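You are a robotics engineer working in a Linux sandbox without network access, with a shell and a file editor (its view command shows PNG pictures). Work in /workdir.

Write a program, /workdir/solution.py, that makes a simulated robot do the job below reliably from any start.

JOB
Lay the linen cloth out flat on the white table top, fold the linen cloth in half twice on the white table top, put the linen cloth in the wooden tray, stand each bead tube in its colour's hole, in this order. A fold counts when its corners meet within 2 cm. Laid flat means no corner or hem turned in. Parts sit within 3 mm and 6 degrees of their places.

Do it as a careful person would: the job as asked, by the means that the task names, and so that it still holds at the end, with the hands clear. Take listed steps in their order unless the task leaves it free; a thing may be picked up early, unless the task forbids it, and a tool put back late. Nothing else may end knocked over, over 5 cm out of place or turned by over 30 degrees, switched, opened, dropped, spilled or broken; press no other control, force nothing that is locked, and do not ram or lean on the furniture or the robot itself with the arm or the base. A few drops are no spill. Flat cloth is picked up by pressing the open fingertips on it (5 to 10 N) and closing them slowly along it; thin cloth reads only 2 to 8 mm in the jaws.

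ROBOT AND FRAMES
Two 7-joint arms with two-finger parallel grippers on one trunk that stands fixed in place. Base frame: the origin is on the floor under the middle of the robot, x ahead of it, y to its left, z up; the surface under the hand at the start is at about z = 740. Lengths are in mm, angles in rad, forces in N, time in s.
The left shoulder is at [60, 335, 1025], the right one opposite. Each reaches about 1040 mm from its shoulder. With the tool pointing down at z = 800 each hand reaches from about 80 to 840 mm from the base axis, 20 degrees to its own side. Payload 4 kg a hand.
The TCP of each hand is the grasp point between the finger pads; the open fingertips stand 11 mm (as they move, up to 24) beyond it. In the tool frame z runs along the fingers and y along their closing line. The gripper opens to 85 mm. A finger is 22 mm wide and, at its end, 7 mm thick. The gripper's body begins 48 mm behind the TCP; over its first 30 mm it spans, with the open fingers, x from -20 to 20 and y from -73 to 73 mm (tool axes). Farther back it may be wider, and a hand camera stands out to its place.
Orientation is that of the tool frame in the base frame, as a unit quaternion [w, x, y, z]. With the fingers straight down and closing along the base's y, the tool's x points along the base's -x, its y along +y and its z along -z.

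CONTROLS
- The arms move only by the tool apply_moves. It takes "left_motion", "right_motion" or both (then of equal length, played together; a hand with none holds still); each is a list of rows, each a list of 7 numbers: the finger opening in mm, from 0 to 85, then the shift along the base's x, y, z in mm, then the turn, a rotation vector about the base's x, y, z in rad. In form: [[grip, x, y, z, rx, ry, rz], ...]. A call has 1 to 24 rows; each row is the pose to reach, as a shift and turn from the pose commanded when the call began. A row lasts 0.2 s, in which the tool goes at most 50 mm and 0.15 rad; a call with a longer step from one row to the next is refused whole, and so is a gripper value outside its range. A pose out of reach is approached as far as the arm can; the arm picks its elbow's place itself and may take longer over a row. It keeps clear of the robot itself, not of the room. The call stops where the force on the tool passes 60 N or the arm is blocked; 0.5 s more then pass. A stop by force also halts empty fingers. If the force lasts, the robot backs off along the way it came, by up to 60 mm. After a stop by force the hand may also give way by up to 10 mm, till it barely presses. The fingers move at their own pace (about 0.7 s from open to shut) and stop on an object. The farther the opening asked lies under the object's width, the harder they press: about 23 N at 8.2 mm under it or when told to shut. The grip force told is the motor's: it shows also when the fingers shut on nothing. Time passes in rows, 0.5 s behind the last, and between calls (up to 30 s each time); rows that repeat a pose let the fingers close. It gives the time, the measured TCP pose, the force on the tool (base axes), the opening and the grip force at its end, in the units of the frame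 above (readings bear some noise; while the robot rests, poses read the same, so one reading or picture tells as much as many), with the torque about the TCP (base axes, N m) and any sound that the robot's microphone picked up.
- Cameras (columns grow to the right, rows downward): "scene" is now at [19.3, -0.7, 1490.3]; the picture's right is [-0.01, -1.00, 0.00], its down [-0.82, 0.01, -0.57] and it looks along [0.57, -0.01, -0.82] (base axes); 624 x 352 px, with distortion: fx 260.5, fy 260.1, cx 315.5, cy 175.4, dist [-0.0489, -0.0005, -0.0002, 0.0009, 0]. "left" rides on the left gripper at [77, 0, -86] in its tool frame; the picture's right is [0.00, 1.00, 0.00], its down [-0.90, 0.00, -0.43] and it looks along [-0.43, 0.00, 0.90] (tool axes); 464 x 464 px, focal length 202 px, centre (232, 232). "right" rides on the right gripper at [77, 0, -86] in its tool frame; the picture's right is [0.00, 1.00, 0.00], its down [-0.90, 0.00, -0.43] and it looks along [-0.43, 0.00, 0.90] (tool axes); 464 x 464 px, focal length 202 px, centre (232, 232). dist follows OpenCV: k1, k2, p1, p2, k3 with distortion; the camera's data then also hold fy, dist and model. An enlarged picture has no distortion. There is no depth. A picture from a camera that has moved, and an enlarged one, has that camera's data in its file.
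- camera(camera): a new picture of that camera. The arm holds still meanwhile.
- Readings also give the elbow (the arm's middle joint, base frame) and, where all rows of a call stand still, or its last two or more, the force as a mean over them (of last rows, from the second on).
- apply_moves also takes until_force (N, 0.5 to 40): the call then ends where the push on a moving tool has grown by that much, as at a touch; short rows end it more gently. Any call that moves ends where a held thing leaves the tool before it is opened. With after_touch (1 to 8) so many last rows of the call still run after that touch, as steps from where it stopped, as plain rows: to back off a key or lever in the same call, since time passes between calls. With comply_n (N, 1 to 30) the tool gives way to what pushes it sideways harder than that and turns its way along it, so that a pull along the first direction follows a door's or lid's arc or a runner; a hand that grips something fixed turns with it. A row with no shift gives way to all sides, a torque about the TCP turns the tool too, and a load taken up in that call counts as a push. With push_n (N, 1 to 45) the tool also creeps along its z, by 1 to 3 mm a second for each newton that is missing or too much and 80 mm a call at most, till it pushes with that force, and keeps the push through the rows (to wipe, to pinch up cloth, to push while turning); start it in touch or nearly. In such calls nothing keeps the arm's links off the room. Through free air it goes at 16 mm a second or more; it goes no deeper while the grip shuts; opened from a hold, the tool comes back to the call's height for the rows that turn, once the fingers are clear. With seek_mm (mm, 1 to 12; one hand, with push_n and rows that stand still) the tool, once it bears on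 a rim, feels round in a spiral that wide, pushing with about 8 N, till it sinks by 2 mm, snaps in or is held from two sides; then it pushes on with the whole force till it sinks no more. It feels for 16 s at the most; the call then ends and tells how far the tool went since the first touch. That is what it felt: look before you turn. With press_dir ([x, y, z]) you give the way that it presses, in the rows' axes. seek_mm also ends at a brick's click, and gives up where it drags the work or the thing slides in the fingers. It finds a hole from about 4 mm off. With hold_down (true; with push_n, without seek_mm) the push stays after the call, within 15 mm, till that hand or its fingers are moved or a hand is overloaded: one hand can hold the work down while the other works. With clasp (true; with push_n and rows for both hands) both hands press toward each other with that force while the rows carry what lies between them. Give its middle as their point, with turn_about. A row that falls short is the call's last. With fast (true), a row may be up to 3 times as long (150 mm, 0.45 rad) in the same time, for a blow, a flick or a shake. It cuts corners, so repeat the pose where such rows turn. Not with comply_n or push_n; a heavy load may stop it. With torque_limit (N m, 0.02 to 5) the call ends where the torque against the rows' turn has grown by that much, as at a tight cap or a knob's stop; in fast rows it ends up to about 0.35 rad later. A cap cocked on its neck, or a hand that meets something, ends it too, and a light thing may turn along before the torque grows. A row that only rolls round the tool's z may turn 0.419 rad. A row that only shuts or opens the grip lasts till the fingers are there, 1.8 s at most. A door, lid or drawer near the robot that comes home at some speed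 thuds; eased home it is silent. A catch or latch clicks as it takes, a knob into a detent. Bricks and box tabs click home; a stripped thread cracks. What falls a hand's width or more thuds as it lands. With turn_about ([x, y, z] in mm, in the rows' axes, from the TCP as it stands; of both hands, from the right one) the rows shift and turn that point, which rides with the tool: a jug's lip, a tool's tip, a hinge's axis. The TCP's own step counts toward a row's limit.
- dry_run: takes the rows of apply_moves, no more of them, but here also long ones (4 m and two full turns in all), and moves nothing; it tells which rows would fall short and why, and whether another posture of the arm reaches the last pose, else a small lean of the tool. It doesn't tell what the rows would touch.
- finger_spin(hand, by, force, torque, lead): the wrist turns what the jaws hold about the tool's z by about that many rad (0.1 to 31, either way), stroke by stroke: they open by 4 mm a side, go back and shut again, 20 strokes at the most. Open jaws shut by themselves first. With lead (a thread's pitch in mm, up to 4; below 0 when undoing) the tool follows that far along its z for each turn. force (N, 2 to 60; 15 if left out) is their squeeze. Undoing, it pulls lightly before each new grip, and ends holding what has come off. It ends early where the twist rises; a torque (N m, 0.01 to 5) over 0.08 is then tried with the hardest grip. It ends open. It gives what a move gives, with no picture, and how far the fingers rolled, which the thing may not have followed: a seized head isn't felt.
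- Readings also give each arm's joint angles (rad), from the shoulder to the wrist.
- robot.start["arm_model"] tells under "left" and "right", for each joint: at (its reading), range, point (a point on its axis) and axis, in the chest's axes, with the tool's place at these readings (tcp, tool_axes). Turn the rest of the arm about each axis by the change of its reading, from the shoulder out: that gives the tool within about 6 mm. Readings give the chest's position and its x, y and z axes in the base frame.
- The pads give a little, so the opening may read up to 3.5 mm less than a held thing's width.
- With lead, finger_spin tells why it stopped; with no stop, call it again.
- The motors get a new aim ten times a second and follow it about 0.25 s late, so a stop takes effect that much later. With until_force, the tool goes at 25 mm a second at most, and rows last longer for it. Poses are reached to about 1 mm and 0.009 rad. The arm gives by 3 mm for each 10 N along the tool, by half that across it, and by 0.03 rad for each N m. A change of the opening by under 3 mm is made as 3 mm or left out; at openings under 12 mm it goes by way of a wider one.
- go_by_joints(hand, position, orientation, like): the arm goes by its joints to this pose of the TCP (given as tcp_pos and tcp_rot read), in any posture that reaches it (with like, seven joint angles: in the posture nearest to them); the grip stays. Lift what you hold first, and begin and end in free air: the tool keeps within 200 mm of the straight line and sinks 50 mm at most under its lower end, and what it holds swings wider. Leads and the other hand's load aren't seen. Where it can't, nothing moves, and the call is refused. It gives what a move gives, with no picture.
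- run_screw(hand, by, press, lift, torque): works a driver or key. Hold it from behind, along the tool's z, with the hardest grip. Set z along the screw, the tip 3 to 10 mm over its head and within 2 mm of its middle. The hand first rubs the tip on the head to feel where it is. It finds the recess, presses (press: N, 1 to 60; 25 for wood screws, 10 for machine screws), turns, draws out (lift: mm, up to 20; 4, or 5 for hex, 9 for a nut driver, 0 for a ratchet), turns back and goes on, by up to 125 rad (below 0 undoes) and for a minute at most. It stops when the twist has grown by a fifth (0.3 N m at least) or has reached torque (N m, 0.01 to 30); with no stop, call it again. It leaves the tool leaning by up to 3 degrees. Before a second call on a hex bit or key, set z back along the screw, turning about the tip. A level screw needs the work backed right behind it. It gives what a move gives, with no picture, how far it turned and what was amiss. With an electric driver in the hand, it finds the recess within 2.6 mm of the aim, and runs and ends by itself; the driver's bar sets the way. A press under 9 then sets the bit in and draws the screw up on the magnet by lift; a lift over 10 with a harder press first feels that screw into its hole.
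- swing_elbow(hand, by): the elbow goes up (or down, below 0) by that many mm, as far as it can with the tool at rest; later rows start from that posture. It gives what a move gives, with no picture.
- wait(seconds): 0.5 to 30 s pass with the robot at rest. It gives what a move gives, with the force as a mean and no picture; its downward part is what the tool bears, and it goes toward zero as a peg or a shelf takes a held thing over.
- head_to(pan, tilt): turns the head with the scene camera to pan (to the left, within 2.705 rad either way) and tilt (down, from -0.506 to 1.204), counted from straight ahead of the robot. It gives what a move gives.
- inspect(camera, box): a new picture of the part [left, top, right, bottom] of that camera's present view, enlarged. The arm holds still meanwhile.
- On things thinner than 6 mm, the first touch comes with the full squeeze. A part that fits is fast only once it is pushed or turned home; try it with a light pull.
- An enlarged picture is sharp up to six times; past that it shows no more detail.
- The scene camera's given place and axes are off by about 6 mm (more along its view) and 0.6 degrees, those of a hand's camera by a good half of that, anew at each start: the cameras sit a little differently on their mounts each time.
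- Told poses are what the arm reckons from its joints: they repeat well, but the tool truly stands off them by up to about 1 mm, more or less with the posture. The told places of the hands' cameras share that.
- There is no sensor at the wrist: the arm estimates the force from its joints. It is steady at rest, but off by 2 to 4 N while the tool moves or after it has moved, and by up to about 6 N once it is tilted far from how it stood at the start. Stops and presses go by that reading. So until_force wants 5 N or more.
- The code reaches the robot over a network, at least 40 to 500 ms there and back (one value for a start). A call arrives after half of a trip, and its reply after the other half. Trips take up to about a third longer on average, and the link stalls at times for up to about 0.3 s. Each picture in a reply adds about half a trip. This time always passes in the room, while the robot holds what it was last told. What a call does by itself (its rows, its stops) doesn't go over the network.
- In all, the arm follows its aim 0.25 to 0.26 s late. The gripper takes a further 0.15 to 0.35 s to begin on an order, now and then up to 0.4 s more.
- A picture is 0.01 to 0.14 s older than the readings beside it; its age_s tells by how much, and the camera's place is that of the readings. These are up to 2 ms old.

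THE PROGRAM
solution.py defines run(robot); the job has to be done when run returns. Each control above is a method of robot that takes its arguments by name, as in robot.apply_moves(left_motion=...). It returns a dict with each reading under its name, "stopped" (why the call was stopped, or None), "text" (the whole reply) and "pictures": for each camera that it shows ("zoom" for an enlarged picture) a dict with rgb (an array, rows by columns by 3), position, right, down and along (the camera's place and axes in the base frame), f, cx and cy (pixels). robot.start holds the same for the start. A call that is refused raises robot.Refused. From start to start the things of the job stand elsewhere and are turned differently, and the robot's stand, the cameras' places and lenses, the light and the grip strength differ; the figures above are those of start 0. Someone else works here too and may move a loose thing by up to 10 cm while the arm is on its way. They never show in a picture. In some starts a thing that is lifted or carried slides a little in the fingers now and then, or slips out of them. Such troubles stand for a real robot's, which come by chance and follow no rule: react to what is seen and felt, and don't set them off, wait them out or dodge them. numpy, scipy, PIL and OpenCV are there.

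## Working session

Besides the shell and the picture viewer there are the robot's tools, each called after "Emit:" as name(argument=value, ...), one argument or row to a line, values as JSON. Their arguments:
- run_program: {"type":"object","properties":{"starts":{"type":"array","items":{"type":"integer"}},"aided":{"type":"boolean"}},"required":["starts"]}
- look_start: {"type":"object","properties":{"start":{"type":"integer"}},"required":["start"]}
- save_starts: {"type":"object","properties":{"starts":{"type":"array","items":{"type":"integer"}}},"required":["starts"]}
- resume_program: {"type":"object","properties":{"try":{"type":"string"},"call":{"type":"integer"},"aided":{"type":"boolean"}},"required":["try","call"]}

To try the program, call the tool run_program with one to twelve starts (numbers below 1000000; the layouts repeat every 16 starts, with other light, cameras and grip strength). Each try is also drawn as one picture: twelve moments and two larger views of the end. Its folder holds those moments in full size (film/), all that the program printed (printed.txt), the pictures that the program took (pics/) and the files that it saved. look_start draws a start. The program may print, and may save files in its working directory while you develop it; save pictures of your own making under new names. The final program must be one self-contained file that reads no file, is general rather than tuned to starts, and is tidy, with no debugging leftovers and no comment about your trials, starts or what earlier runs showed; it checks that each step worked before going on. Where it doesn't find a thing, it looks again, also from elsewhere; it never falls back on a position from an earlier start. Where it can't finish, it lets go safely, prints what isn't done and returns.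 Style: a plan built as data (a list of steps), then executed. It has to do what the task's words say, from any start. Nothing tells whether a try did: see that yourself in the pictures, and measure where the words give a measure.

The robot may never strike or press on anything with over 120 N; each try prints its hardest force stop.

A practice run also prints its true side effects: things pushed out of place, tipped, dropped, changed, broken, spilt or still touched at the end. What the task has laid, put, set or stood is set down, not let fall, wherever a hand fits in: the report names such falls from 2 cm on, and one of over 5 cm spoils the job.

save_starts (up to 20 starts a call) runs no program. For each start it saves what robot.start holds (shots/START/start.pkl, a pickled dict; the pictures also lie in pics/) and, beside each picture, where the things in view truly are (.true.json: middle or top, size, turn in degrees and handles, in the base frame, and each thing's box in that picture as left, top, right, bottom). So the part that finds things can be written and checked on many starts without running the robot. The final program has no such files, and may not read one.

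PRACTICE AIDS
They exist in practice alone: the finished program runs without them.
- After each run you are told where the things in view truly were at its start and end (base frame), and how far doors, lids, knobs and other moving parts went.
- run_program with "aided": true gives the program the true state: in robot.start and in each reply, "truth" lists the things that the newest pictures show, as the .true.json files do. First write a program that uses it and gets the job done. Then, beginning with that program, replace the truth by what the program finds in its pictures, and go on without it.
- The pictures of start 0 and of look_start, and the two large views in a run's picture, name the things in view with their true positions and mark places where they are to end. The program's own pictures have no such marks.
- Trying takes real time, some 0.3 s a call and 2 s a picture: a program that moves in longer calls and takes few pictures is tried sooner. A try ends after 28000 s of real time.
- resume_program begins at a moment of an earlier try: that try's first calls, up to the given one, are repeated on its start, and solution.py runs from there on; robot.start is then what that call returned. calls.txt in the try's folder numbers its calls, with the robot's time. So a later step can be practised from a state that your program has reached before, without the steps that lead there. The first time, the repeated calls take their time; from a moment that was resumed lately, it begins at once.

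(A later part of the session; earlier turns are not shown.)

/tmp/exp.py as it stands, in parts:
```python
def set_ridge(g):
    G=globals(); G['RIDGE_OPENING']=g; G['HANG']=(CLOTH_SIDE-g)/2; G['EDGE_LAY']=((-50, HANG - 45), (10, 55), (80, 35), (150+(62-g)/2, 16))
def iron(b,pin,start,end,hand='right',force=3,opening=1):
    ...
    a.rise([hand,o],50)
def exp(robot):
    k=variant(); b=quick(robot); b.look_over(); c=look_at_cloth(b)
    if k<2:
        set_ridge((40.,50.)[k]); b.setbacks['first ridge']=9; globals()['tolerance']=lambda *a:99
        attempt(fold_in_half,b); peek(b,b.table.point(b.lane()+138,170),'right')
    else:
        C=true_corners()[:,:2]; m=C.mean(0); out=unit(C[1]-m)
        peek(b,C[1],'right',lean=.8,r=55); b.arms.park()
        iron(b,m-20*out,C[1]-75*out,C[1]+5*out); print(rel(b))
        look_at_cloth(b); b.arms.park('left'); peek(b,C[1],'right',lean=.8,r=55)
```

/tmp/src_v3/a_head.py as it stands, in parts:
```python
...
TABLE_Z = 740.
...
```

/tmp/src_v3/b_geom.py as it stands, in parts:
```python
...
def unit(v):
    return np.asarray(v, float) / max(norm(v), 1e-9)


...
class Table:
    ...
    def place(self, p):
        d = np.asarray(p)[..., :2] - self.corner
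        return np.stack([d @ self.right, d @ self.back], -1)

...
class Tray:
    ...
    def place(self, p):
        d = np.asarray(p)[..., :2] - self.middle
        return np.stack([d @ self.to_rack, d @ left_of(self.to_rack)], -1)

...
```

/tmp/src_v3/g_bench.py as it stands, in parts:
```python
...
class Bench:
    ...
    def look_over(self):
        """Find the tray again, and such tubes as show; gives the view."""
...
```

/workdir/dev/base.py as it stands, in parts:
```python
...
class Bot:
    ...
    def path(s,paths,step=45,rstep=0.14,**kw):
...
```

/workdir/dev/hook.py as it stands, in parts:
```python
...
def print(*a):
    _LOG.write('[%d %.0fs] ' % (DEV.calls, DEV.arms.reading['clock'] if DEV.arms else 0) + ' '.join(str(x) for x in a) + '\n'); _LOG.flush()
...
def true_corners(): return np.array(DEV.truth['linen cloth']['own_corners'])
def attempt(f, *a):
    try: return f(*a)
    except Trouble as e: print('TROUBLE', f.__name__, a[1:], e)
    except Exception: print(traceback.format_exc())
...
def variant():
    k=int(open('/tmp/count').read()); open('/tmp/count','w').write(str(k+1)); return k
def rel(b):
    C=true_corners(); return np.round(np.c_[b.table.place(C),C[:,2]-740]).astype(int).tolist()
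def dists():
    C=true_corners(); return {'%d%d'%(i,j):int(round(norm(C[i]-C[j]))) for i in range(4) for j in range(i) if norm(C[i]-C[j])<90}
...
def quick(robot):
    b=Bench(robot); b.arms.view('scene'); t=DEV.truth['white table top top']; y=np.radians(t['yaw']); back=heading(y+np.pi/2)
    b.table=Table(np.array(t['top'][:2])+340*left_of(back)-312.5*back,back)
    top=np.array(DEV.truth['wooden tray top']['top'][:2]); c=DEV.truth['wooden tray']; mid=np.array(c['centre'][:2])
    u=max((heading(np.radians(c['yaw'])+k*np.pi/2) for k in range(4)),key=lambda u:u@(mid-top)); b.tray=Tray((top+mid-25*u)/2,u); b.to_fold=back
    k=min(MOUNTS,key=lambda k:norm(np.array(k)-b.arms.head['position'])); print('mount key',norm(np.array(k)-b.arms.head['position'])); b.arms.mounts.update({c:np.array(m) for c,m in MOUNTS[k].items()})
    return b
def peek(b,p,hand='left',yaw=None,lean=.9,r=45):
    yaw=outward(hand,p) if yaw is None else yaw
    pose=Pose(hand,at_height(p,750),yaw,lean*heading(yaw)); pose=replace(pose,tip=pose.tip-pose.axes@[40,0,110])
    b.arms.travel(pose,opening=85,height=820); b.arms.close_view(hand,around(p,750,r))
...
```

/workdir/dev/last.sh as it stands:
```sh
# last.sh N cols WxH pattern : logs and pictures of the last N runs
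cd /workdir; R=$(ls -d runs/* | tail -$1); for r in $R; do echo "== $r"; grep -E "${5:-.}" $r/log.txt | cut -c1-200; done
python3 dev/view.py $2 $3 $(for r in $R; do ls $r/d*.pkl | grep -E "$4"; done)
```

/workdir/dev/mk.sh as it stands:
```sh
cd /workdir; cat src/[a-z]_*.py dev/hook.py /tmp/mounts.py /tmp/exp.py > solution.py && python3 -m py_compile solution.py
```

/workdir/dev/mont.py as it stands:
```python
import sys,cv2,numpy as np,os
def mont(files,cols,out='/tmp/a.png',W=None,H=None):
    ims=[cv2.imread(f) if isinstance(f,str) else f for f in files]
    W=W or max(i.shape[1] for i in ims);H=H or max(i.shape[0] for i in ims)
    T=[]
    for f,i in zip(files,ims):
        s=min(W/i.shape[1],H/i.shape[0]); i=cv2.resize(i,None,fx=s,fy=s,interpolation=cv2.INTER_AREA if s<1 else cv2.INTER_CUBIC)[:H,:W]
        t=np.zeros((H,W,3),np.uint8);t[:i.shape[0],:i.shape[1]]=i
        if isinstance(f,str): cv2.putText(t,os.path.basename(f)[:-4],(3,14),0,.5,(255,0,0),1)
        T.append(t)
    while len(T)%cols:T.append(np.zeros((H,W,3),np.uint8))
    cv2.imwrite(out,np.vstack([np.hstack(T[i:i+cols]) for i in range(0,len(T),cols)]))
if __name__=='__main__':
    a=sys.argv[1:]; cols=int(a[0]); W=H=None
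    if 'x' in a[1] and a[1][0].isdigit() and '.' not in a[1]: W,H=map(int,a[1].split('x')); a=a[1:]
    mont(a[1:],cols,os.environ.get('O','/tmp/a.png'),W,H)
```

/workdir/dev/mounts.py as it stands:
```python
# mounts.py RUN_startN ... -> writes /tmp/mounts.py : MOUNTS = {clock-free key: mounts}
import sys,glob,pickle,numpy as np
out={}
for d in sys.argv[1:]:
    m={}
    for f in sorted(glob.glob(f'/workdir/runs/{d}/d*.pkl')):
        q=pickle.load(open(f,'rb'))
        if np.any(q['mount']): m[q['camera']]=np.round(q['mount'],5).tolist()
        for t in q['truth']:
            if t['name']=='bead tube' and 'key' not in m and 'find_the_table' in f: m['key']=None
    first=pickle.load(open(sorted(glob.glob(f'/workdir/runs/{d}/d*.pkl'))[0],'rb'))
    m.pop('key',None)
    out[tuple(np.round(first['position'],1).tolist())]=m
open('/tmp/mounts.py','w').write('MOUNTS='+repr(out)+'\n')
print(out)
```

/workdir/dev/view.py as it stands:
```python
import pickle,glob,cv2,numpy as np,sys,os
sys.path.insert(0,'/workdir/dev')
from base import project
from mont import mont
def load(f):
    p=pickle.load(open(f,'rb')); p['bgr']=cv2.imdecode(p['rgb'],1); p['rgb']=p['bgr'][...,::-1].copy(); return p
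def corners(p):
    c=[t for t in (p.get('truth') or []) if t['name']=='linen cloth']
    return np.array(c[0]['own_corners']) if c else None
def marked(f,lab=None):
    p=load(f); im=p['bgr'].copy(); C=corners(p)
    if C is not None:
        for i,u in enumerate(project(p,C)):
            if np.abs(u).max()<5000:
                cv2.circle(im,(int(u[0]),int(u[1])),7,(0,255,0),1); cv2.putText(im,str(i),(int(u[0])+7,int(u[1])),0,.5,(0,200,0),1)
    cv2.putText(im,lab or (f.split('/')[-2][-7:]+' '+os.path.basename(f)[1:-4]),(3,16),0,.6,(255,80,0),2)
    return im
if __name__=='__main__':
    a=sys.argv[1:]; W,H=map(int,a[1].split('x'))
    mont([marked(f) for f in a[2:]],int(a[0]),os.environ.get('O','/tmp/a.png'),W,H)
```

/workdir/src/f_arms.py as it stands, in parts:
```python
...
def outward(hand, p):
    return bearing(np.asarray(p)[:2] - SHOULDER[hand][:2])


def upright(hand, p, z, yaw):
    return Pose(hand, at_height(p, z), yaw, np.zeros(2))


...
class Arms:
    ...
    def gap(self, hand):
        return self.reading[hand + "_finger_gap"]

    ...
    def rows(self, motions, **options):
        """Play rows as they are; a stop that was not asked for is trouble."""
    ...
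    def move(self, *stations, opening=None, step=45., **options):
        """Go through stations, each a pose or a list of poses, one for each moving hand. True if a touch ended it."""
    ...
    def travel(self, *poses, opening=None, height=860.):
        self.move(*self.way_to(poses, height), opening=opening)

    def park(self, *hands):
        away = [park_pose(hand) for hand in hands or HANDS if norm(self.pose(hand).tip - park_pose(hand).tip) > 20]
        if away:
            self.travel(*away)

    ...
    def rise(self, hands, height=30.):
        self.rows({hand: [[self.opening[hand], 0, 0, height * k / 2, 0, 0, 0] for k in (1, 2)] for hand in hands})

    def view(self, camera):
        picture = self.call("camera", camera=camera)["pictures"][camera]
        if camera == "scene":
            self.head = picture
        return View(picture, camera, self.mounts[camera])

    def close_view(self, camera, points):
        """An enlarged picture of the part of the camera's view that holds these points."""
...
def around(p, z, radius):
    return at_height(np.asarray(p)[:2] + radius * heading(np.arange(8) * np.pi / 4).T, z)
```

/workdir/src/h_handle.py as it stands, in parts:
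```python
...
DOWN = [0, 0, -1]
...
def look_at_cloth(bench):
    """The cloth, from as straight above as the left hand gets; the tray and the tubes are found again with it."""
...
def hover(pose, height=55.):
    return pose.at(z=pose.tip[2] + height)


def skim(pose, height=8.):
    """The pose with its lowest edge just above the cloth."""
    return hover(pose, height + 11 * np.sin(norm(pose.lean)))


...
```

View /tmp/a.png

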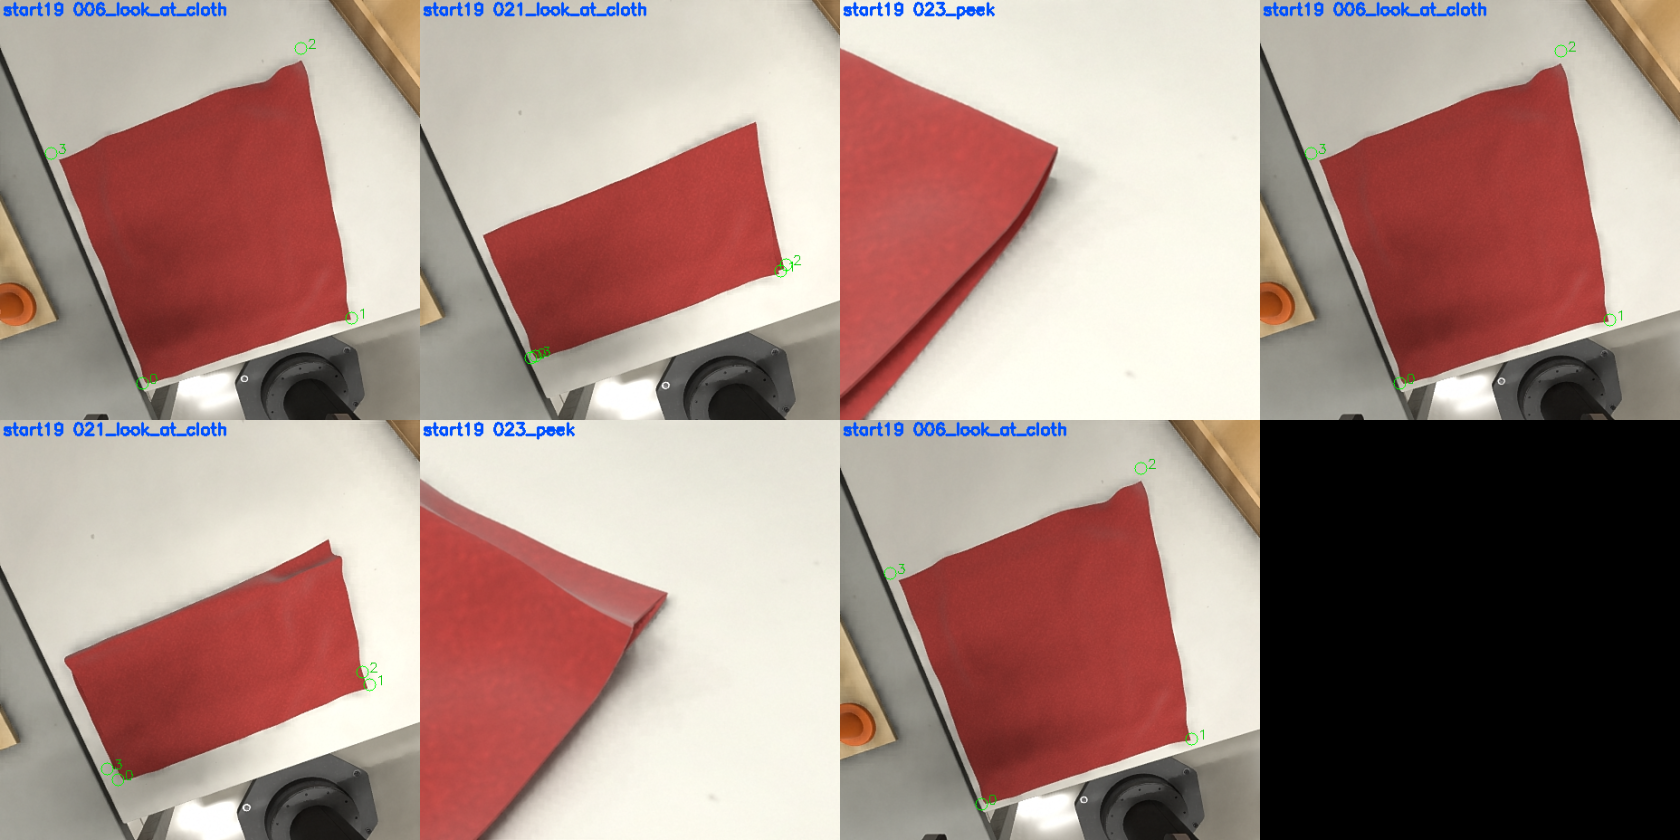

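```bash
cd /workdir; tail -4 runs/045_start19/calls.txt; echo 0 > /tmp/count; python3 - <<'E'
s=open('/tmp/exp.py').read(); s=s[:s.index('def exp')]
open('/tmp/lib.py','w').write(s)
open('/tmp/exp.py','w').write(s+'''
def exp(robot):
    k=variant(); b=quick(robot); b.look_over(); c=look_at_cloth(b)
    set_ridge((32.,40.)[k]); globals()['tolerance']=lambda *a:99
    attempt(fold_in_half_again,b); peek(b,true_corners()[:,:2].mean(0),'right',lean=.5)
''')
E
sh dev/mk.sh
```

```text
98 250.3 s apply_moves
99 250.6 s inspect
100 259.0 s apply_moves
101 259.2 s inspect
```

Emit:
resume_program(
  try="045_start19",
  call=99,
  aided=true,
)

```text
start 19: the program ran to its end; ended at 309 s after 22 calls; force stops 0; side effects: none; picture: runs/048_start19/film.png
truly, at the start (base frame, mm): linen cloth middle [661.0, 131.0, 759.0], its own corners [[594.0, 188.0, 759.0], [635.0, 125.0, 741.0], [608.0, 78.0, 741.0], [745.0, 173.0, 741.0]], 23% lying open; white table top top [723.0, -27.0, 740.0], turned -90.0 degrees; wooden tray top [730.0, -102.0, 745.0], turned 121.0 degrees; wooden tray middle [708.0, -115.0, 754.0], turned 121.0 degrees; bead tube middle [702.0, -291.0, 768.0], turned 14.0 degrees; bead tube middle [521.0, -319.0, 768.0], turned 145.0 degrees; bead tube middle [752.0, -297.0, 768.0], turned 27.0 degrees; bead tube middle [510.0, -213.0, 768.0], turned 26.0 degrees; cone holder middle [563.0, 418.0, 774.0], turned -90.0 degrees
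truly, at the end (base frame, mm): linen cloth middle [515.0, 148.0, 744.0], its own corners [[456.0, 71.0, 741.0], [458.0, 77.0, 741.0], [423.0, 125.0, 741.0], [422.0, 126.0, 747.0]], 30% lying open; white table top top [723.0, -27.0, 740.0], turned -90.0 degrees; wooden tray top [730.0, -102.0, 745.0], turned 121.0 degrees; wooden tray middle [708.0, -115.0, 754.0], turned 121.0 degrees; bead tube middle [702.0, -291.0, 768.0], turned 14.0 degrees; bead tube middle [752.0, -297.0, 768.0], turned 27.0 degrees; bead tube middle [510.0, -213.0, 768.0], turned 26.0 degrees; cone holder middle [563.0, 418.0, 774.0], turned -90.0 degrees; tension disc middle [627.0, 418.0, 762.0], turned -90.0 degrees; tension weight middle [679.0, 418.0, 759.0], turned -90.0 degrees; tension disc middle [561.0, 498.0, 762.0], turned -90.0 degrees; spooler parts board middle [655.0, 458.0, 757.0], turned -90.0 degrees; violet cord cone middle [743.0, 418.0, 813.0], turned -90.0 degrees; guide arm middle [654.0, 498.0, 765.0], turned -90.0 degrees
```

Emit:
resume_program(
  try="045_start19",
  call=99,
  aided=true,
)

```text
start 19: the program ran to its end; ended at 310 s after 22 calls; force stops 0; side effects: none; picture: runs/049_start19/film.png
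truly, at the start (base frame, mm): linen cloth middle [661.0, 131.0, 759.0], its own corners [[594.0, 188.0, 759.0], [635.0, 125.0, 741.0], [608.0, 78.0, 741.0], [745.0, 173.0, 741.0]], 23% lying open; white table top top [723.0, -27.0, 740.0], turned -90.0 degrees; wooden tray top [730.0, -102.0, 745.0], turned 121.0 degrees; wooden tray middle [708.0, -115.0, 754.0], turned 121.0 degrees; bead tube middle [702.0, -291.0, 768.0], turned 14.0 degrees; bead tube middle [521.0, -319.0, 768.0], turned 145.0 degrees; bead tube middle [752.0, -297.0, 768.0], turned 27.0 degrees; bead tube middle [510.0, -213.0, 768.0], turned 26.0 degrees; cone holder middle [563.0, 418.0, 774.0], turned -90.0 degrees
truly, at the end (base frame, mm): linen cloth middle [508.0, 152.0, 744.0], its own corners [[454.0, 70.0, 741.0], [464.0, 66.0, 741.0], [404.0, 160.0, 741.0], [404.0, 164.0, 746.0]], 32% lying open; white table top top [723.0, -27.0, 740.0], turned -90.0 degrees; wooden tray top [730.0, -102.0, 745.0], turned 121.0 degrees; wooden tray middle [708.0, -115.0, 754.0], turned 121.0 degrees; bead tube middle [702.0, -291.0, 768.0], turned 14.0 degrees; bead tube middle [752.0, -297.0, 768.0], turned 27.0 degrees; cone holder middle [563.0, 418.0, 774.0], turned -90.0 degrees; tension disc middle [627.0, 418.0, 762.0], turned -90.0 degrees; tension weight middle [679.0, 418.0, 759.0], turned -90.0 degrees; tension disc middle [561.0, 498.0, 762.0], turned -90.0 degrees; spooler parts board middle [655.0, 458.0, 757.0], turned -90.0 degrees; violet cord cone middle [743.0, 418.0, 813.0], turned -90.0 degrees; guide arm middle [654.0, 498.0, 765.0], turned -90.0 degrees
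```

```bash
cd /workdir; sh dev/last.sh 2 3 480x480 'look_at|peek'
```

```text
== runs/048_start19
[1 251s] mount key 0.0
[6 260s] STATE area 0.5 open 0.5  [[5, 44, 2], [276, 46, 12], [286, 48, 3], [10, 44, 1]]
[6 260s]   frame [279.2 136.1 277.4 136.1] fill 1.00 skew -0.5 {'21': 14, '30': 5}
[10 278s] pinched [('left', 3.2), ('right', 1.5)]
[12 279s]   tent [3.2, 1.5] seen [[112.0, 110.0]] true [-107.   104.1  112.1 -112.9] [65.8 60.5 60.6 59.7]
[20 302s] STATE area 0.29 open 0.3  [[242, 46, 1], [236, 48, 1], [188, 12, 1], [187, 12, 7]]
[20 302s]   frame [165.3 150.6 131.1 161.5] fill 0.97 skew -18.6 {'10': 6, '20': 63, '21': 59, '30': 65, '31': 61, '32': 6}
[20 302s] TROUBLE fold_in_half_again () the fold is not trim
== runs/049_start19
[1 251s] mount key 0.0
[6 260s] STATE area 0.5 open 0.5  [[5, 44, 2], [276, 46, 12], [286, 48, 3], [10, 44, 1]]
[6 260s]   frame [279.2 135.8 277.1 136.3] fill 1.00 skew -0.5 {'21': 14, '30': 5}
[10 278s] pinched [('left', 3.2), ('right', 2.0)]
[12 279s]   tent [3.2, 2.0] seen [[109.0, 101.0]] true [-104.    90.   101.  -110.9] [69.9 73.  72.2 62.8]
[20 303s] STATE area 0.31 open 0.32  [[243, 44, 1], [247, 54, 1], [153, -6, 1], [149, -6, 6]]
[20 303s]   frame [194.7 131.2 129.8 202.4] fill 0.96 skew -78.7 {'10': 11, '32': 6}
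[20 303s] TROUBLE fold_in_half_again () the fold is not trim
```

View /tmp/a.png

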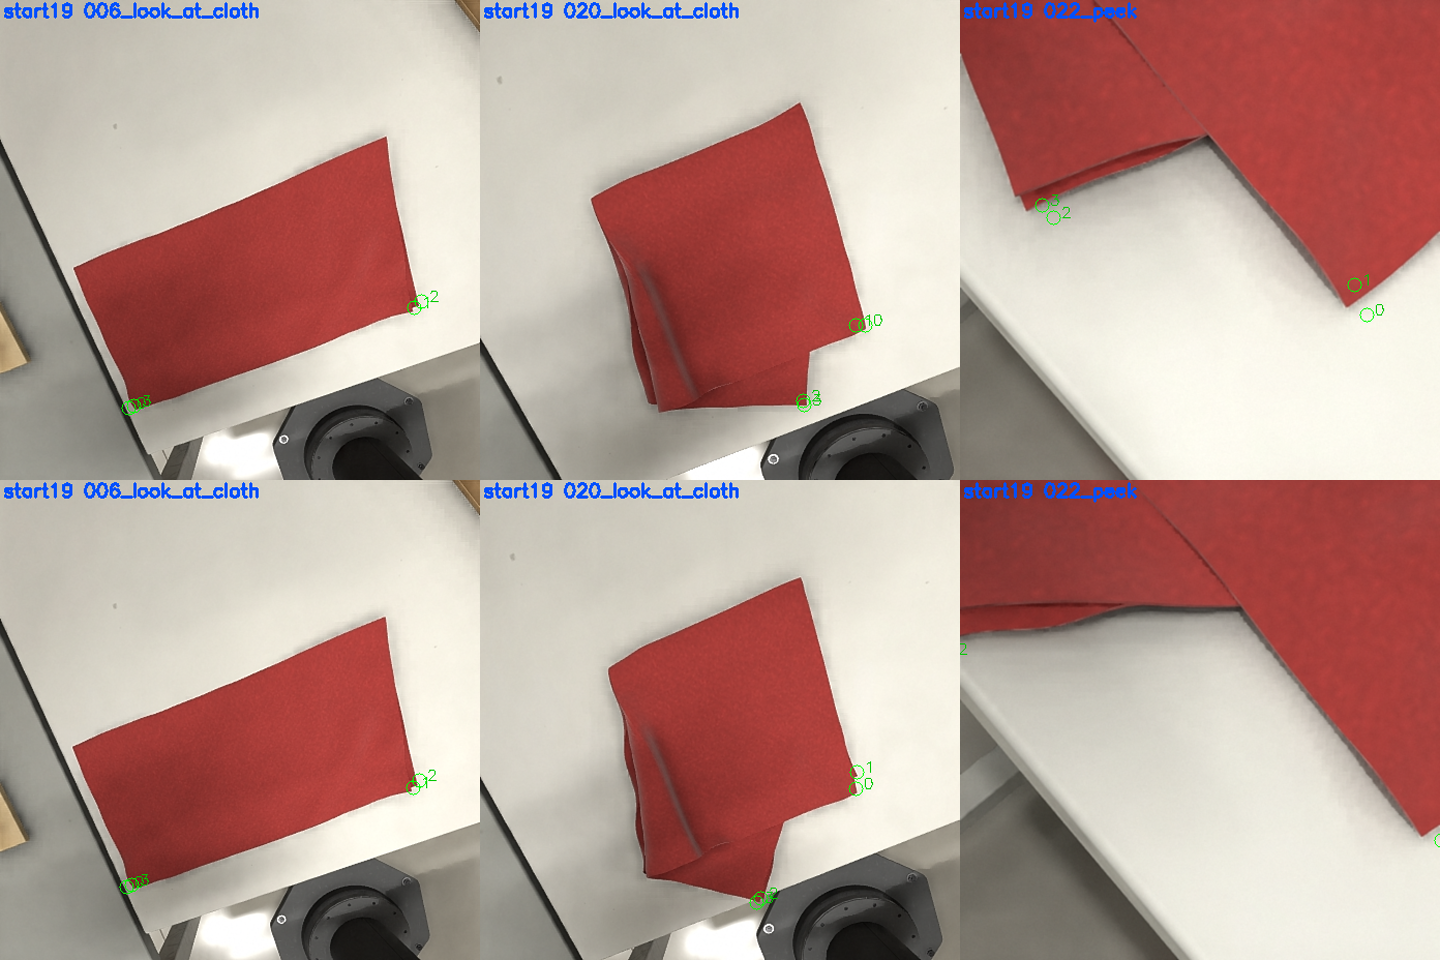

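```bash
cd /workdir; echo 0 > /tmp/count; cat /tmp/lib.py > /tmp/exp.py; cat >> /tmp/exp.py <<'E'
def two_stage(first):
    plain=pinch
    def p2(b,poses,opening,force):
        a=b.arms; hands=[p.hand for p in poses]
        a.move(*[[hover(p) for p in poses]]*2,[skim(p) for p in poses],opening=first)
        grips=[first]*4+list(np.arange(first-8,11,-8))+[12]
        a.rows({h:[[g,0,0,0,0,0,0] for g in grips] for h in hands},push_n=force,press_dir=DOWN)
        a.rows({h:[[12,0,0,8,0,0,0],[12,0,0,12,0,0,0]] for h in hands})
        a.close_view('right',around(poses[1].tip,745,70))
        a.move(*[[skim(p) for p in poses]]*4,opening=opening)
        grips=[opening]*4+list(np.arange(opening-10,11,-10))+[0,0]
        a.rows({h:[[g,0,0,0,0,0,0] for g in grips] for h in hands},push_n=force,press_dir=DOWN)
        a.rise(hands); b.cloth=None; print('pinched',[a.gap(h) for h in hands]); return True
    globals()['pinch']=p2
def exp(robot):
    k=variant(); b=quick(robot); b.look_over(); c=look_at_cloth(b)
    if k==0:
        two_stage(32.); globals()['tolerance']=lambda *a:99
        attempt(fold_in_half_again,b); peek(b,true_corners()[:,:2].mean(0),'right',lean=.5)
    else:
        C=true_corners()[:,:2]; m=C.mean(0); out=unit(C[1]-m)
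        iron(b,m-20*out,C[1]-75*out,C[1]+5*out); b.arms.view('scene'); print(rel(b))
        b.arms.park('left')
        C=true_corners()[:,:2]; P=upright('right',C[1]-14*out,TABLE_Z,outward('right',C[1])); a=b.arms
        a.travel(skim(P,6),opening=1,height=800); a.rows({'right':[[1,0,0,0,0,0,0]]*20},push_n=10,press_dir=DOWN); a.rise(['right'],50)
        look_at_cloth(b)
E
sh dev/mk.sh
```

```text
(no output)
```

Emit:
resume_program(
  try="045_start19",
  call=99,
  aided=true,
)

```text
start 19: the program ran to its end; ended at 322 s after 26 calls; force stops 0; side effects: none; picture: runs/050_start19/film.png
truly, at the start (base frame, mm): linen cloth middle [661.0, 131.0, 759.0], its own corners [[594.0, 188.0, 759.0], [635.0, 125.0, 741.0], [608.0, 78.0, 741.0], [745.0, 173.0, 741.0]], 23% lying open; white table top top [723.0, -27.0, 740.0], turned -90.0 degrees; wooden tray top [730.0, -102.0, 745.0], turned 121.0 degrees; wooden tray middle [708.0, -115.0, 754.0], turned 121.0 degrees; bead tube middle [702.0, -291.0, 768.0], turned 14.0 degrees; bead tube middle [521.0, -319.0, 768.0], turned 145.0 degrees; bead tube middle [752.0, -297.0, 768.0], turned 27.0 degrees; bead tube middle [510.0, -213.0, 768.0], turned 26.0 degrees; cone holder middle [563.0, 418.0, 774.0], turned -90.0 degrees
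truly, at the end (base frame, mm): linen cloth middle [527.0, 132.0, 743.0], its own corners [[465.0, 62.0, 743.0], [472.0, 69.0, 741.0], [456.0, 74.0, 741.0], [456.0, 71.0, 742.0]], 27% lying open; white table top top [723.0, -27.0, 740.0], turned -90.0 degrees; wooden tray top [730.0, -102.0, 745.0], turned 121.0 degrees; wooden tray middle [708.0, -115.0, 754.0], turned 121.0 degrees; bead tube middle [702.0, -291.0, 768.0], turned 14.0 degrees; bead tube middle [752.0, -297.0, 768.0], turned 27.0 degrees; bead tube middle [510.0, -213.0, 768.0], turned 26.0 degrees; cone holder middle [563.0, 418.0, 774.0], turned -90.0 degrees; tension disc middle [627.0, 418.0, 762.0], turned -90.0 degrees; tension weight middle [679.0, 418.0, 759.0], turned -90.0 degrees; tension disc middle [561.0, 498.0, 762.0], turned -90.0 degrees; violet cord cone middle [743.0, 418.0, 813.0], turned -90.0 degrees; spooler parts board middle [655.0, 458.0, 757.0], turned -90.0 degrees; guide arm middle [654.0, 498.0, 765.0], turned -90.0 degrees; guide mast middle [745.0, 498.0, 835.0], turned -90.0 degrees
```

Emit:
resume_program(
  try="044_start19",
  call=78,
  aided=true,
)

```text
start 19: the program ran to its end; ended at 252 s after 20 calls; force stops 0; side effects: none; picture: runs/051_start19/film.png
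truly, at the start (base frame, mm): linen cloth middle [661.0, 131.0, 759.0], its own corners [[594.0, 188.0, 759.0], [635.0, 125.0, 741.0], [608.0, 78.0, 741.0], [745.0, 173.0, 741.0]], 23% lying open; white table top top [723.0, -27.0, 740.0], turned -90.0 degrees; wooden tray top [730.0, -102.0, 745.0], turned 121.0 degrees; wooden tray middle [708.0, -115.0, 754.0], turned 121.0 degrees; bead tube middle [702.0, -291.0, 768.0], turned 14.0 degrees; bead tube middle [521.0, -319.0, 768.0], turned 145.0 degrees; bead tube middle [752.0, -297.0, 768.0], turned 27.0 degrees; bead tube middle [510.0, -213.0, 768.0], turned 26.0 degrees; cone holder middle [563.0, 418.0, 774.0], turned -90.0 degrees
truly, at the end (base frame, mm): linen cloth middle [547.0, 163.0, 743.0], its own corners [[408.0, 286.0, 741.0], [417.0, 26.0, 747.0], [672.0, 30.0, 743.0], [678.0, 299.0, 741.0]], 90% lying open; white table top top [723.0, -27.0, 740.0], turned -90.0 degrees; wooden tray top [730.0, -102.0, 745.0], turned 121.0 degrees; wooden tray middle [708.0, -115.0, 754.0], turned 121.0 degrees; bead tube middle [702.0, -291.0, 768.0], turned 14.0 degrees; bead tube middle [521.0, -319.0, 768.0], turned 145.0 degrees; bead tube middle [752.0, -297.0, 768.0], turned 27.0 degrees; bead tube middle [510.0, -213.0, 768.0], turned 26.0 degrees; cone holder middle [563.0, 418.0, 774.0], turned -90.0 degrees; tension disc middle [627.0, 418.0, 762.0], turned -90.0 degrees; tension weight middle [679.0, 418.0, 759.0], turned -90.0 degrees; tension disc middle [561.0, 498.0, 762.0], turned -90.0 degrees; violet cord cone middle [743.0, 418.0, 813.0], turned -90.0 degrees; spooler parts board middle [655.0, 458.0, 757.0], turned -90.0 degrees; guide arm middle [654.0, 498.0, 765.0], turned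 -90.0 degrees
```

```bash
cd /workdir; sh dev/last.sh 2 4 420x420 'look_at|peek|p2|skirts'
```

```text
== runs/050_start19
[1 251s] mount key 0.0
[6 260s] STATE area 0.5 open 0.5  [[5, 44, 2], [276, 46, 12], [286, 48, 3], [10, 44, 1]]
[6 260s]   frame [279.  135.8 277.3 136.3] fill 1.00 skew -0.3 {'21': 14, '30': 5}
[14 291s] pinched [2.4, 2.8]
[16 292s]   tent [2.4, 2.8] seen [[87.0, 85.0]] true [-87.  73.  86. -86.] [69.  68.9 67.  68. ]
[24 316s] STATE area 0.26 open 0.27  [[251, 54, 3], [244, 62, 1], [239, 46, 1], [242, 46, 2]]
[24 316s]   frame [147.6 145.2 135.1 138.6] fill 0.99 skew 2.6 {'10': 10, '20': 15, '21': 17, '30': 13, '31': 16, '32': 3}
== runs/051_start19
[1 202s] mount key 0.0
[6 212s] STATE area 0.96 open 0.96 FLAT [[3, 6, 1], [273, 10, 12], [274, 280, 3], [8, 276, 1]]
[10 226s] force [1.0, 3.7, 3.8] [-3.7, -0.5, 12.2]
[12 227s] [[27, -2, 1], [286, 6, 8], [283, 262, 3], [14, 268, 1]]
[20 251s] STATE area 0.89 open 0.9 it is not spread out [[27, -2, 1], [287, 6, 7], [283, 262, 3], [14, 268, 1]]
```

View /tmp/a.png

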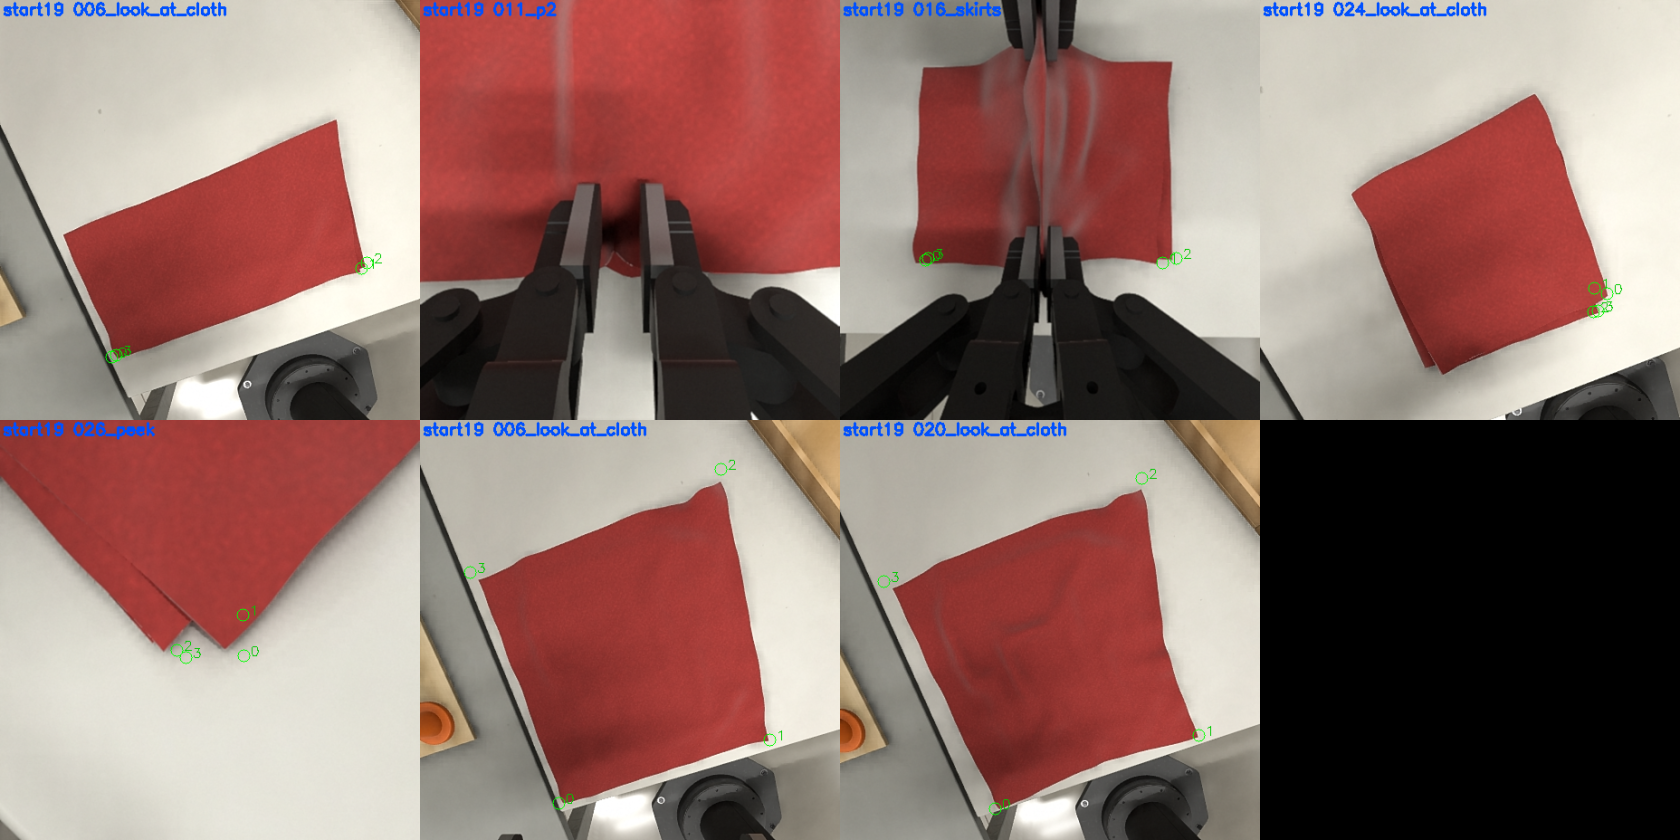

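```bash
cd /workdir; echo 0 > /tmp/count; cat /tmp/lib.py > /tmp/exp.py; cat >> /tmp/exp.py <<'E'
def exp(robot):
    k=variant(); b=quick(robot); b.look_over(); c=look_at_cloth(b); G=globals()
    G['CARRY_OPENING'],G['CARRY_INSET']=((58.,22.),(42.,11.))[k]
    plain=pinch
    def p2(b,poses,o,f):
        r=plain(b,poses,o,f); b.arms.close_view(poses[0].hand,around(poses[0].tip,760,80)); b.arms.close_view('scene',around(poses[0].tip,760,130)); print(rel(b)); return r
    G['pinch']=p2
    po=press_open
    def p3(a,w,o):
        a.close_view('right',around(b.tray.middle,750,100)); print('before release',dists(),b.tray.place(true_corners()).tolist()); po(a,w,o)
    G['press_open']=p3
    attempt(put_in_tray,b); print(b.tray.place(true_corners()).tolist())
E
sh dev/mk.sh
```

```text
(no output)
```

Emit:
resume_program(
  try="050_start19",
  call=123,
  aided=true,
)

```text
start 19: the program ran to its end; ended at 381 s after 24 calls; force stops 0; side effects: none; picture: runs/052_start19/film.png
truly, at the start (base frame, mm): linen cloth middle [661.0, 131.0, 759.0], its own corners [[594.0, 188.0, 759.0], [635.0, 125.0, 741.0], [608.0, 78.0, 741.0], [745.0, 173.0, 741.0]], 23% lying open; white table top top [723.0, -27.0, 740.0], turned -90.0 degrees; wooden tray top [730.0, -102.0, 745.0], turned 121.0 degrees; wooden tray middle [708.0, -115.0, 754.0], turned 121.0 degrees; bead tube middle [702.0, -291.0, 768.0], turned 14.0 degrees; bead tube middle [521.0, -319.0, 768.0], turned 145.0 degrees; bead tube middle [752.0, -297.0, 768.0], turned 27.0 degrees; bead tube middle [510.0, -213.0, 768.0], turned 26.0 degrees; cone holder middle [563.0, 418.0, 774.0], turned -90.0 degrees
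truly, at the end (base frame, mm): linen cloth middle [740.0, -119.0, 750.0], its own corners [[650.0, -106.0, 752.0], [655.0, -93.0, 746.0], [653.0, -95.0, 746.0], [654.0, -92.0, 748.0]], 24% lying open; white table top top [723.0, -27.0, 740.0], turned -90.0 degrees; wooden tray top [730.0, -102.0, 745.0], turned 121.0 degrees; wooden tray middle [708.0, -115.0, 754.0], turned 121.0 degrees; bead tube middle [702.0, -291.0, 768.0], turned 14.0 degrees; bead tube middle [521.0, -319.0, 768.0], turned 145.0 degrees; bead tube middle [752.0, -297.0, 768.0], turned 27.0 degrees; bead tube middle [510.0, -213.0, 768.0], turned 26.0 degrees
```

Emit:
resume_program(
  try="050_start19",
  call=123,
  aided=true,
)

```text
start 19: the program ran to its end; ended at 375 s after 24 calls; force stops 0; side effects: none; picture: runs/053_start19/film.png
truly, at the start (base frame, mm): linen cloth middle [661.0, 131.0, 759.0], its own corners [[594.0, 188.0, 759.0], [635.0, 125.0, 741.0], [608.0, 78.0, 741.0], [745.0, 173.0, 741.0]], 23% lying open; white table top top [723.0, -27.0, 740.0], turned -90.0 degrees; wooden tray top [730.0, -102.0, 745.0], turned 121.0 degrees; wooden tray middle [708.0, -115.0, 754.0], turned 121.0 degrees; bead tube middle [702.0, -291.0, 768.0], turned 14.0 degrees; bead tube middle [521.0, -319.0, 768.0], turned 145.0 degrees; bead tube middle [752.0, -297.0, 768.0], turned 27.0 degrees; bead tube middle [510.0, -213.0, 768.0], turned 26.0 degrees; cone holder middle [563.0, 418.0, 774.0], turned -90.0 degrees
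truly, at the end (base frame, mm): linen cloth middle [731.0, -111.0, 748.0], its own corners [[639.0, -118.0, 751.0], [644.0, -84.0, 746.0], [644.0, -84.0, 746.0], [639.0, -87.0, 747.0]], 28% lying open; white table top top [723.0, -27.0, 740.0], turned -90.0 degrees; wooden tray top [730.0, -102.0, 745.0], turned 121.0 degrees; wooden tray middle [708.0, -115.0, 754.0], turned 121.0 degrees; bead tube middle [702.0, -291.0, 768.0], turned 14.0 degrees; bead tube middle [521.0, -319.0, 768.0], turned 145.0 degrees; bead tube middle [752.0, -297.0, 768.0], turned 27.0 degrees; bead tube middle [510.0, -213.0, 768.0], turned 26.0 degrees
```

```bash
cd /workdir; sh dev/last.sh 2 6 330x330 'look_at|peek|p2|p3|put_in'
```

```text
== runs/052_start19
[1 316s] mount key 0.0
[6 326s] STATE area 0.26 open 0.27  [[251, 54, 3], [244, 62, 1], [239, 46, 1], [242, 46, 2]]
[6 326s]   frame [147.5 145.  134.9 138.5] fill 0.99 skew 2.5 {'10': 10, '20': 15, '21': 17, '30': 13, '31': 16, '32': 3}
[6 326s]   carry right [-0.  0.] twist 0.9 1.0213630557424242e-16
[11 353s] pinched [('right', 4.8)]
[13 353s] [[250, 92, 2], [239, 90, 1], [233, 78, 1], [236, 78, 3]]
[15 358s]   aloft {'10': 45, '20': 32, '21': 14, '30': 30, '31': 20, '32': 7}
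[16 358s]   tray moved 1.110202687544888
[18 364s] before release {'10': 20, '20': 18, '21': 3, '30': 20, '31': 2, '32': 4} [[73.42889705279607, -39.70402532495017], [60.898401115942214, -53.23128194174017], [63.63400407621189, -52.512618986
[24 380s] STATE area 0.24 open 0.24  [[419, 240, 12], [406, 244, 6], [408, 242, 6], [405, 244, 8]]
[24 380s]   in tray -4.775241537180861 0.9778260455676999 [ 0.1 21.5] {'10': 15, '20': 13, '21': 3, '30': 15, '31': 2, '32': 4} 769.0
[24 380s] [[71.40668805940443, -37.36083261355734], [60.532952869167474, -46.06496284078869], [63.268625809807844, -45.346566319466326], [60.892151129828655, -47.43279931110887]]
== runs/053_start19
[1 316s] mount key 0.0
[6 327s] STATE area 0.26 open 0.27  [[251, 54, 3], [244, 62, 1], [239, 46, 1], [242, 46, 2]]
[6 327s]   frame [147.6 145.1 135.7 138.8] fill 0.99 skew 2.2 {'10': 10, '20': 15, '21': 17, '30': 13, '31': 16, '32': 3}
[6 327s]   carry right [-0.  0.] twist 0.9 2.8176199568739096e-16
[11 348s] pinched [('right', 2.4)]
[13 348s] [[262, 92, 5], [251, 84, 1], [248, 70, 1], [252, 72, 3]]
[15 353s]   aloft {'10': 48, '20': 36, '21': 18, '30': 35, '31': 22, '32': 5}
[16 353s]   tray moved 0.267405274308702
[18 358s] before release {'10': 35, '20': 34, '21': 1, '30': 30, '31': 6, '32': 5} [[87.58512875158978, -49.09239984692587], [66.97174186392368, -76.4253155534398], [67.4764547405061, -75.562028282473
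[24 375s] STATE area 0.28 open 0.28  [[431, 228, 11], [397, 234, 6], [397, 234, 6], [400, 228, 7]]
[24 375s]   in tray -3.2563883992452247 1.1191394722965453 [ 5.8 10.9] {'10': 35, '20': 35, '21': 0, '30': 31, '31': 6, '32': 6} 765.0
[24 375s] [[86.94984267904418, -32.47126635533164], [65.47955716357296, -59.304582212380446], [65.47955716357296, -59.304582212380446], [71.31011619685611, -59.23689647237438]]
```

View /tmp/a.png

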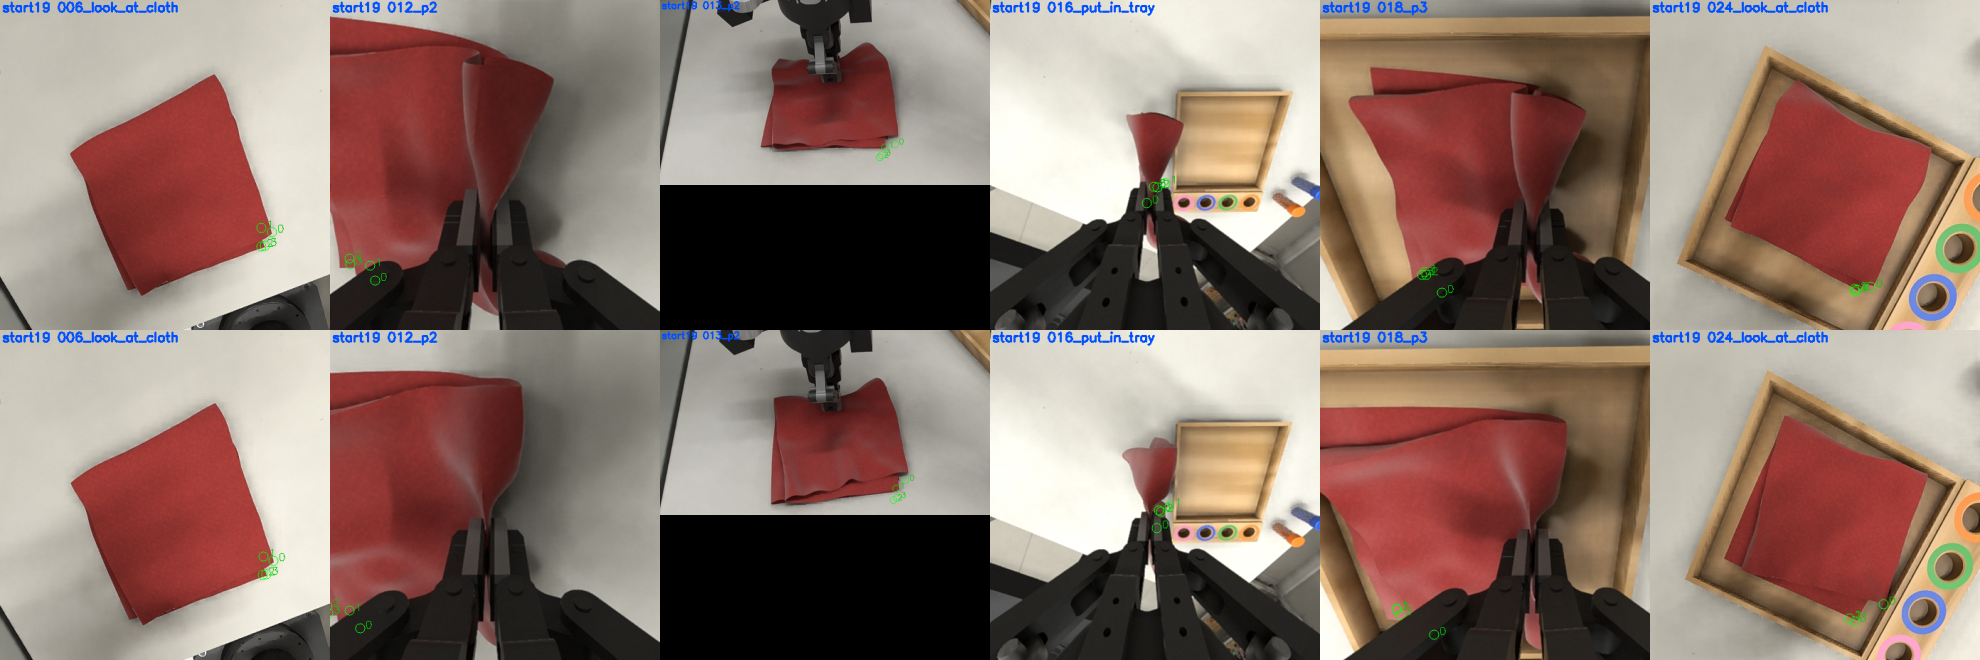

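```bash
cd /workdir; python3 - <<'E'
import sys,glob
sys.path.insert(0,'dev')
from view import marked
from mont import mont
g=lambda s,p: sorted(glob.glob(f'runs/044_start{s}/d*{p}.pkl'))
t=g(18,'take_corners'); fs=[t[5],t[7],t[9],t[17],t[21]]+[g(20,'take_corners')[-7]]+g(21,'look_at_cloth')[-6:]+g(28,'look_at_cloth')[3:7]
mont([marked(f) for f in fs],4,'/tmp/a.png',440,440)
E
grep -E "STATE|ACT" runs/044_start21/log.txt | tail -12 | cut -c1-150
```

```text
[168 399s] STATE area 0.73 open 0.74  [[88, 12, 1], [272, 11, 6], [256, 272, 11], [46, 267, 1]]
[169 399s]   ACT away l c0@30 a101 l0.56 lean0.0 r c3@4 a83 l0.93 lean0.9 L252
[185 443s] STATE area 0.67 open 0.67  [[41, 287, 1], [81, 122, 1], [200, 68, 12], [273, 308, 1]]
[186 443s]   ACT toward l c2@24 a95 l0.42 lean0.0 r c3@3 a74 l0.49 lean0.4 L248
[202 484s] STATE area 0.82 open 0.83 it is not spread out [[218, 238, 1], [98, 186, 1], [43, -17, 13], [291, 11, 21]]
[203 484s]   ACT toward l c2@6 a72 l0.41 lean0.0 r c3@6 a70 l0.23 lean0.2 L259
[219 525s] STATE area 0.83 open 0.83 it is not spread out [[232, 258, 1], [107, 214, 1], [30, 17, 6], [284, 13, 17]]
[221 525s]   ACT toward l c3@4 a78 l0.46 lean0.0 r c0@37 a101 l0.36 lean0.4 L263
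[237 566s] STATE area 0.82 open 0.83 it is not spread out [[261, 40, 1], [258, 200, 2], [68, 273, 7], [37, 8, 3]]
[238 566s]   ACT away l c3@1 a84 l0.95 lean0.0 r c2@2 a93 l0.91 lean0.9 L264
[254 610s] STATE area 0.8 open 0.81 it is not spread out [[91, 74, 1], [278, 46, 2], [279, 292, 1], [39, 327, 7]]
[255 610s]   ACT away l c2@6 a37 l0.00 lean0.2 r c1@1 a93 l0.90 lean0.3 L251
```

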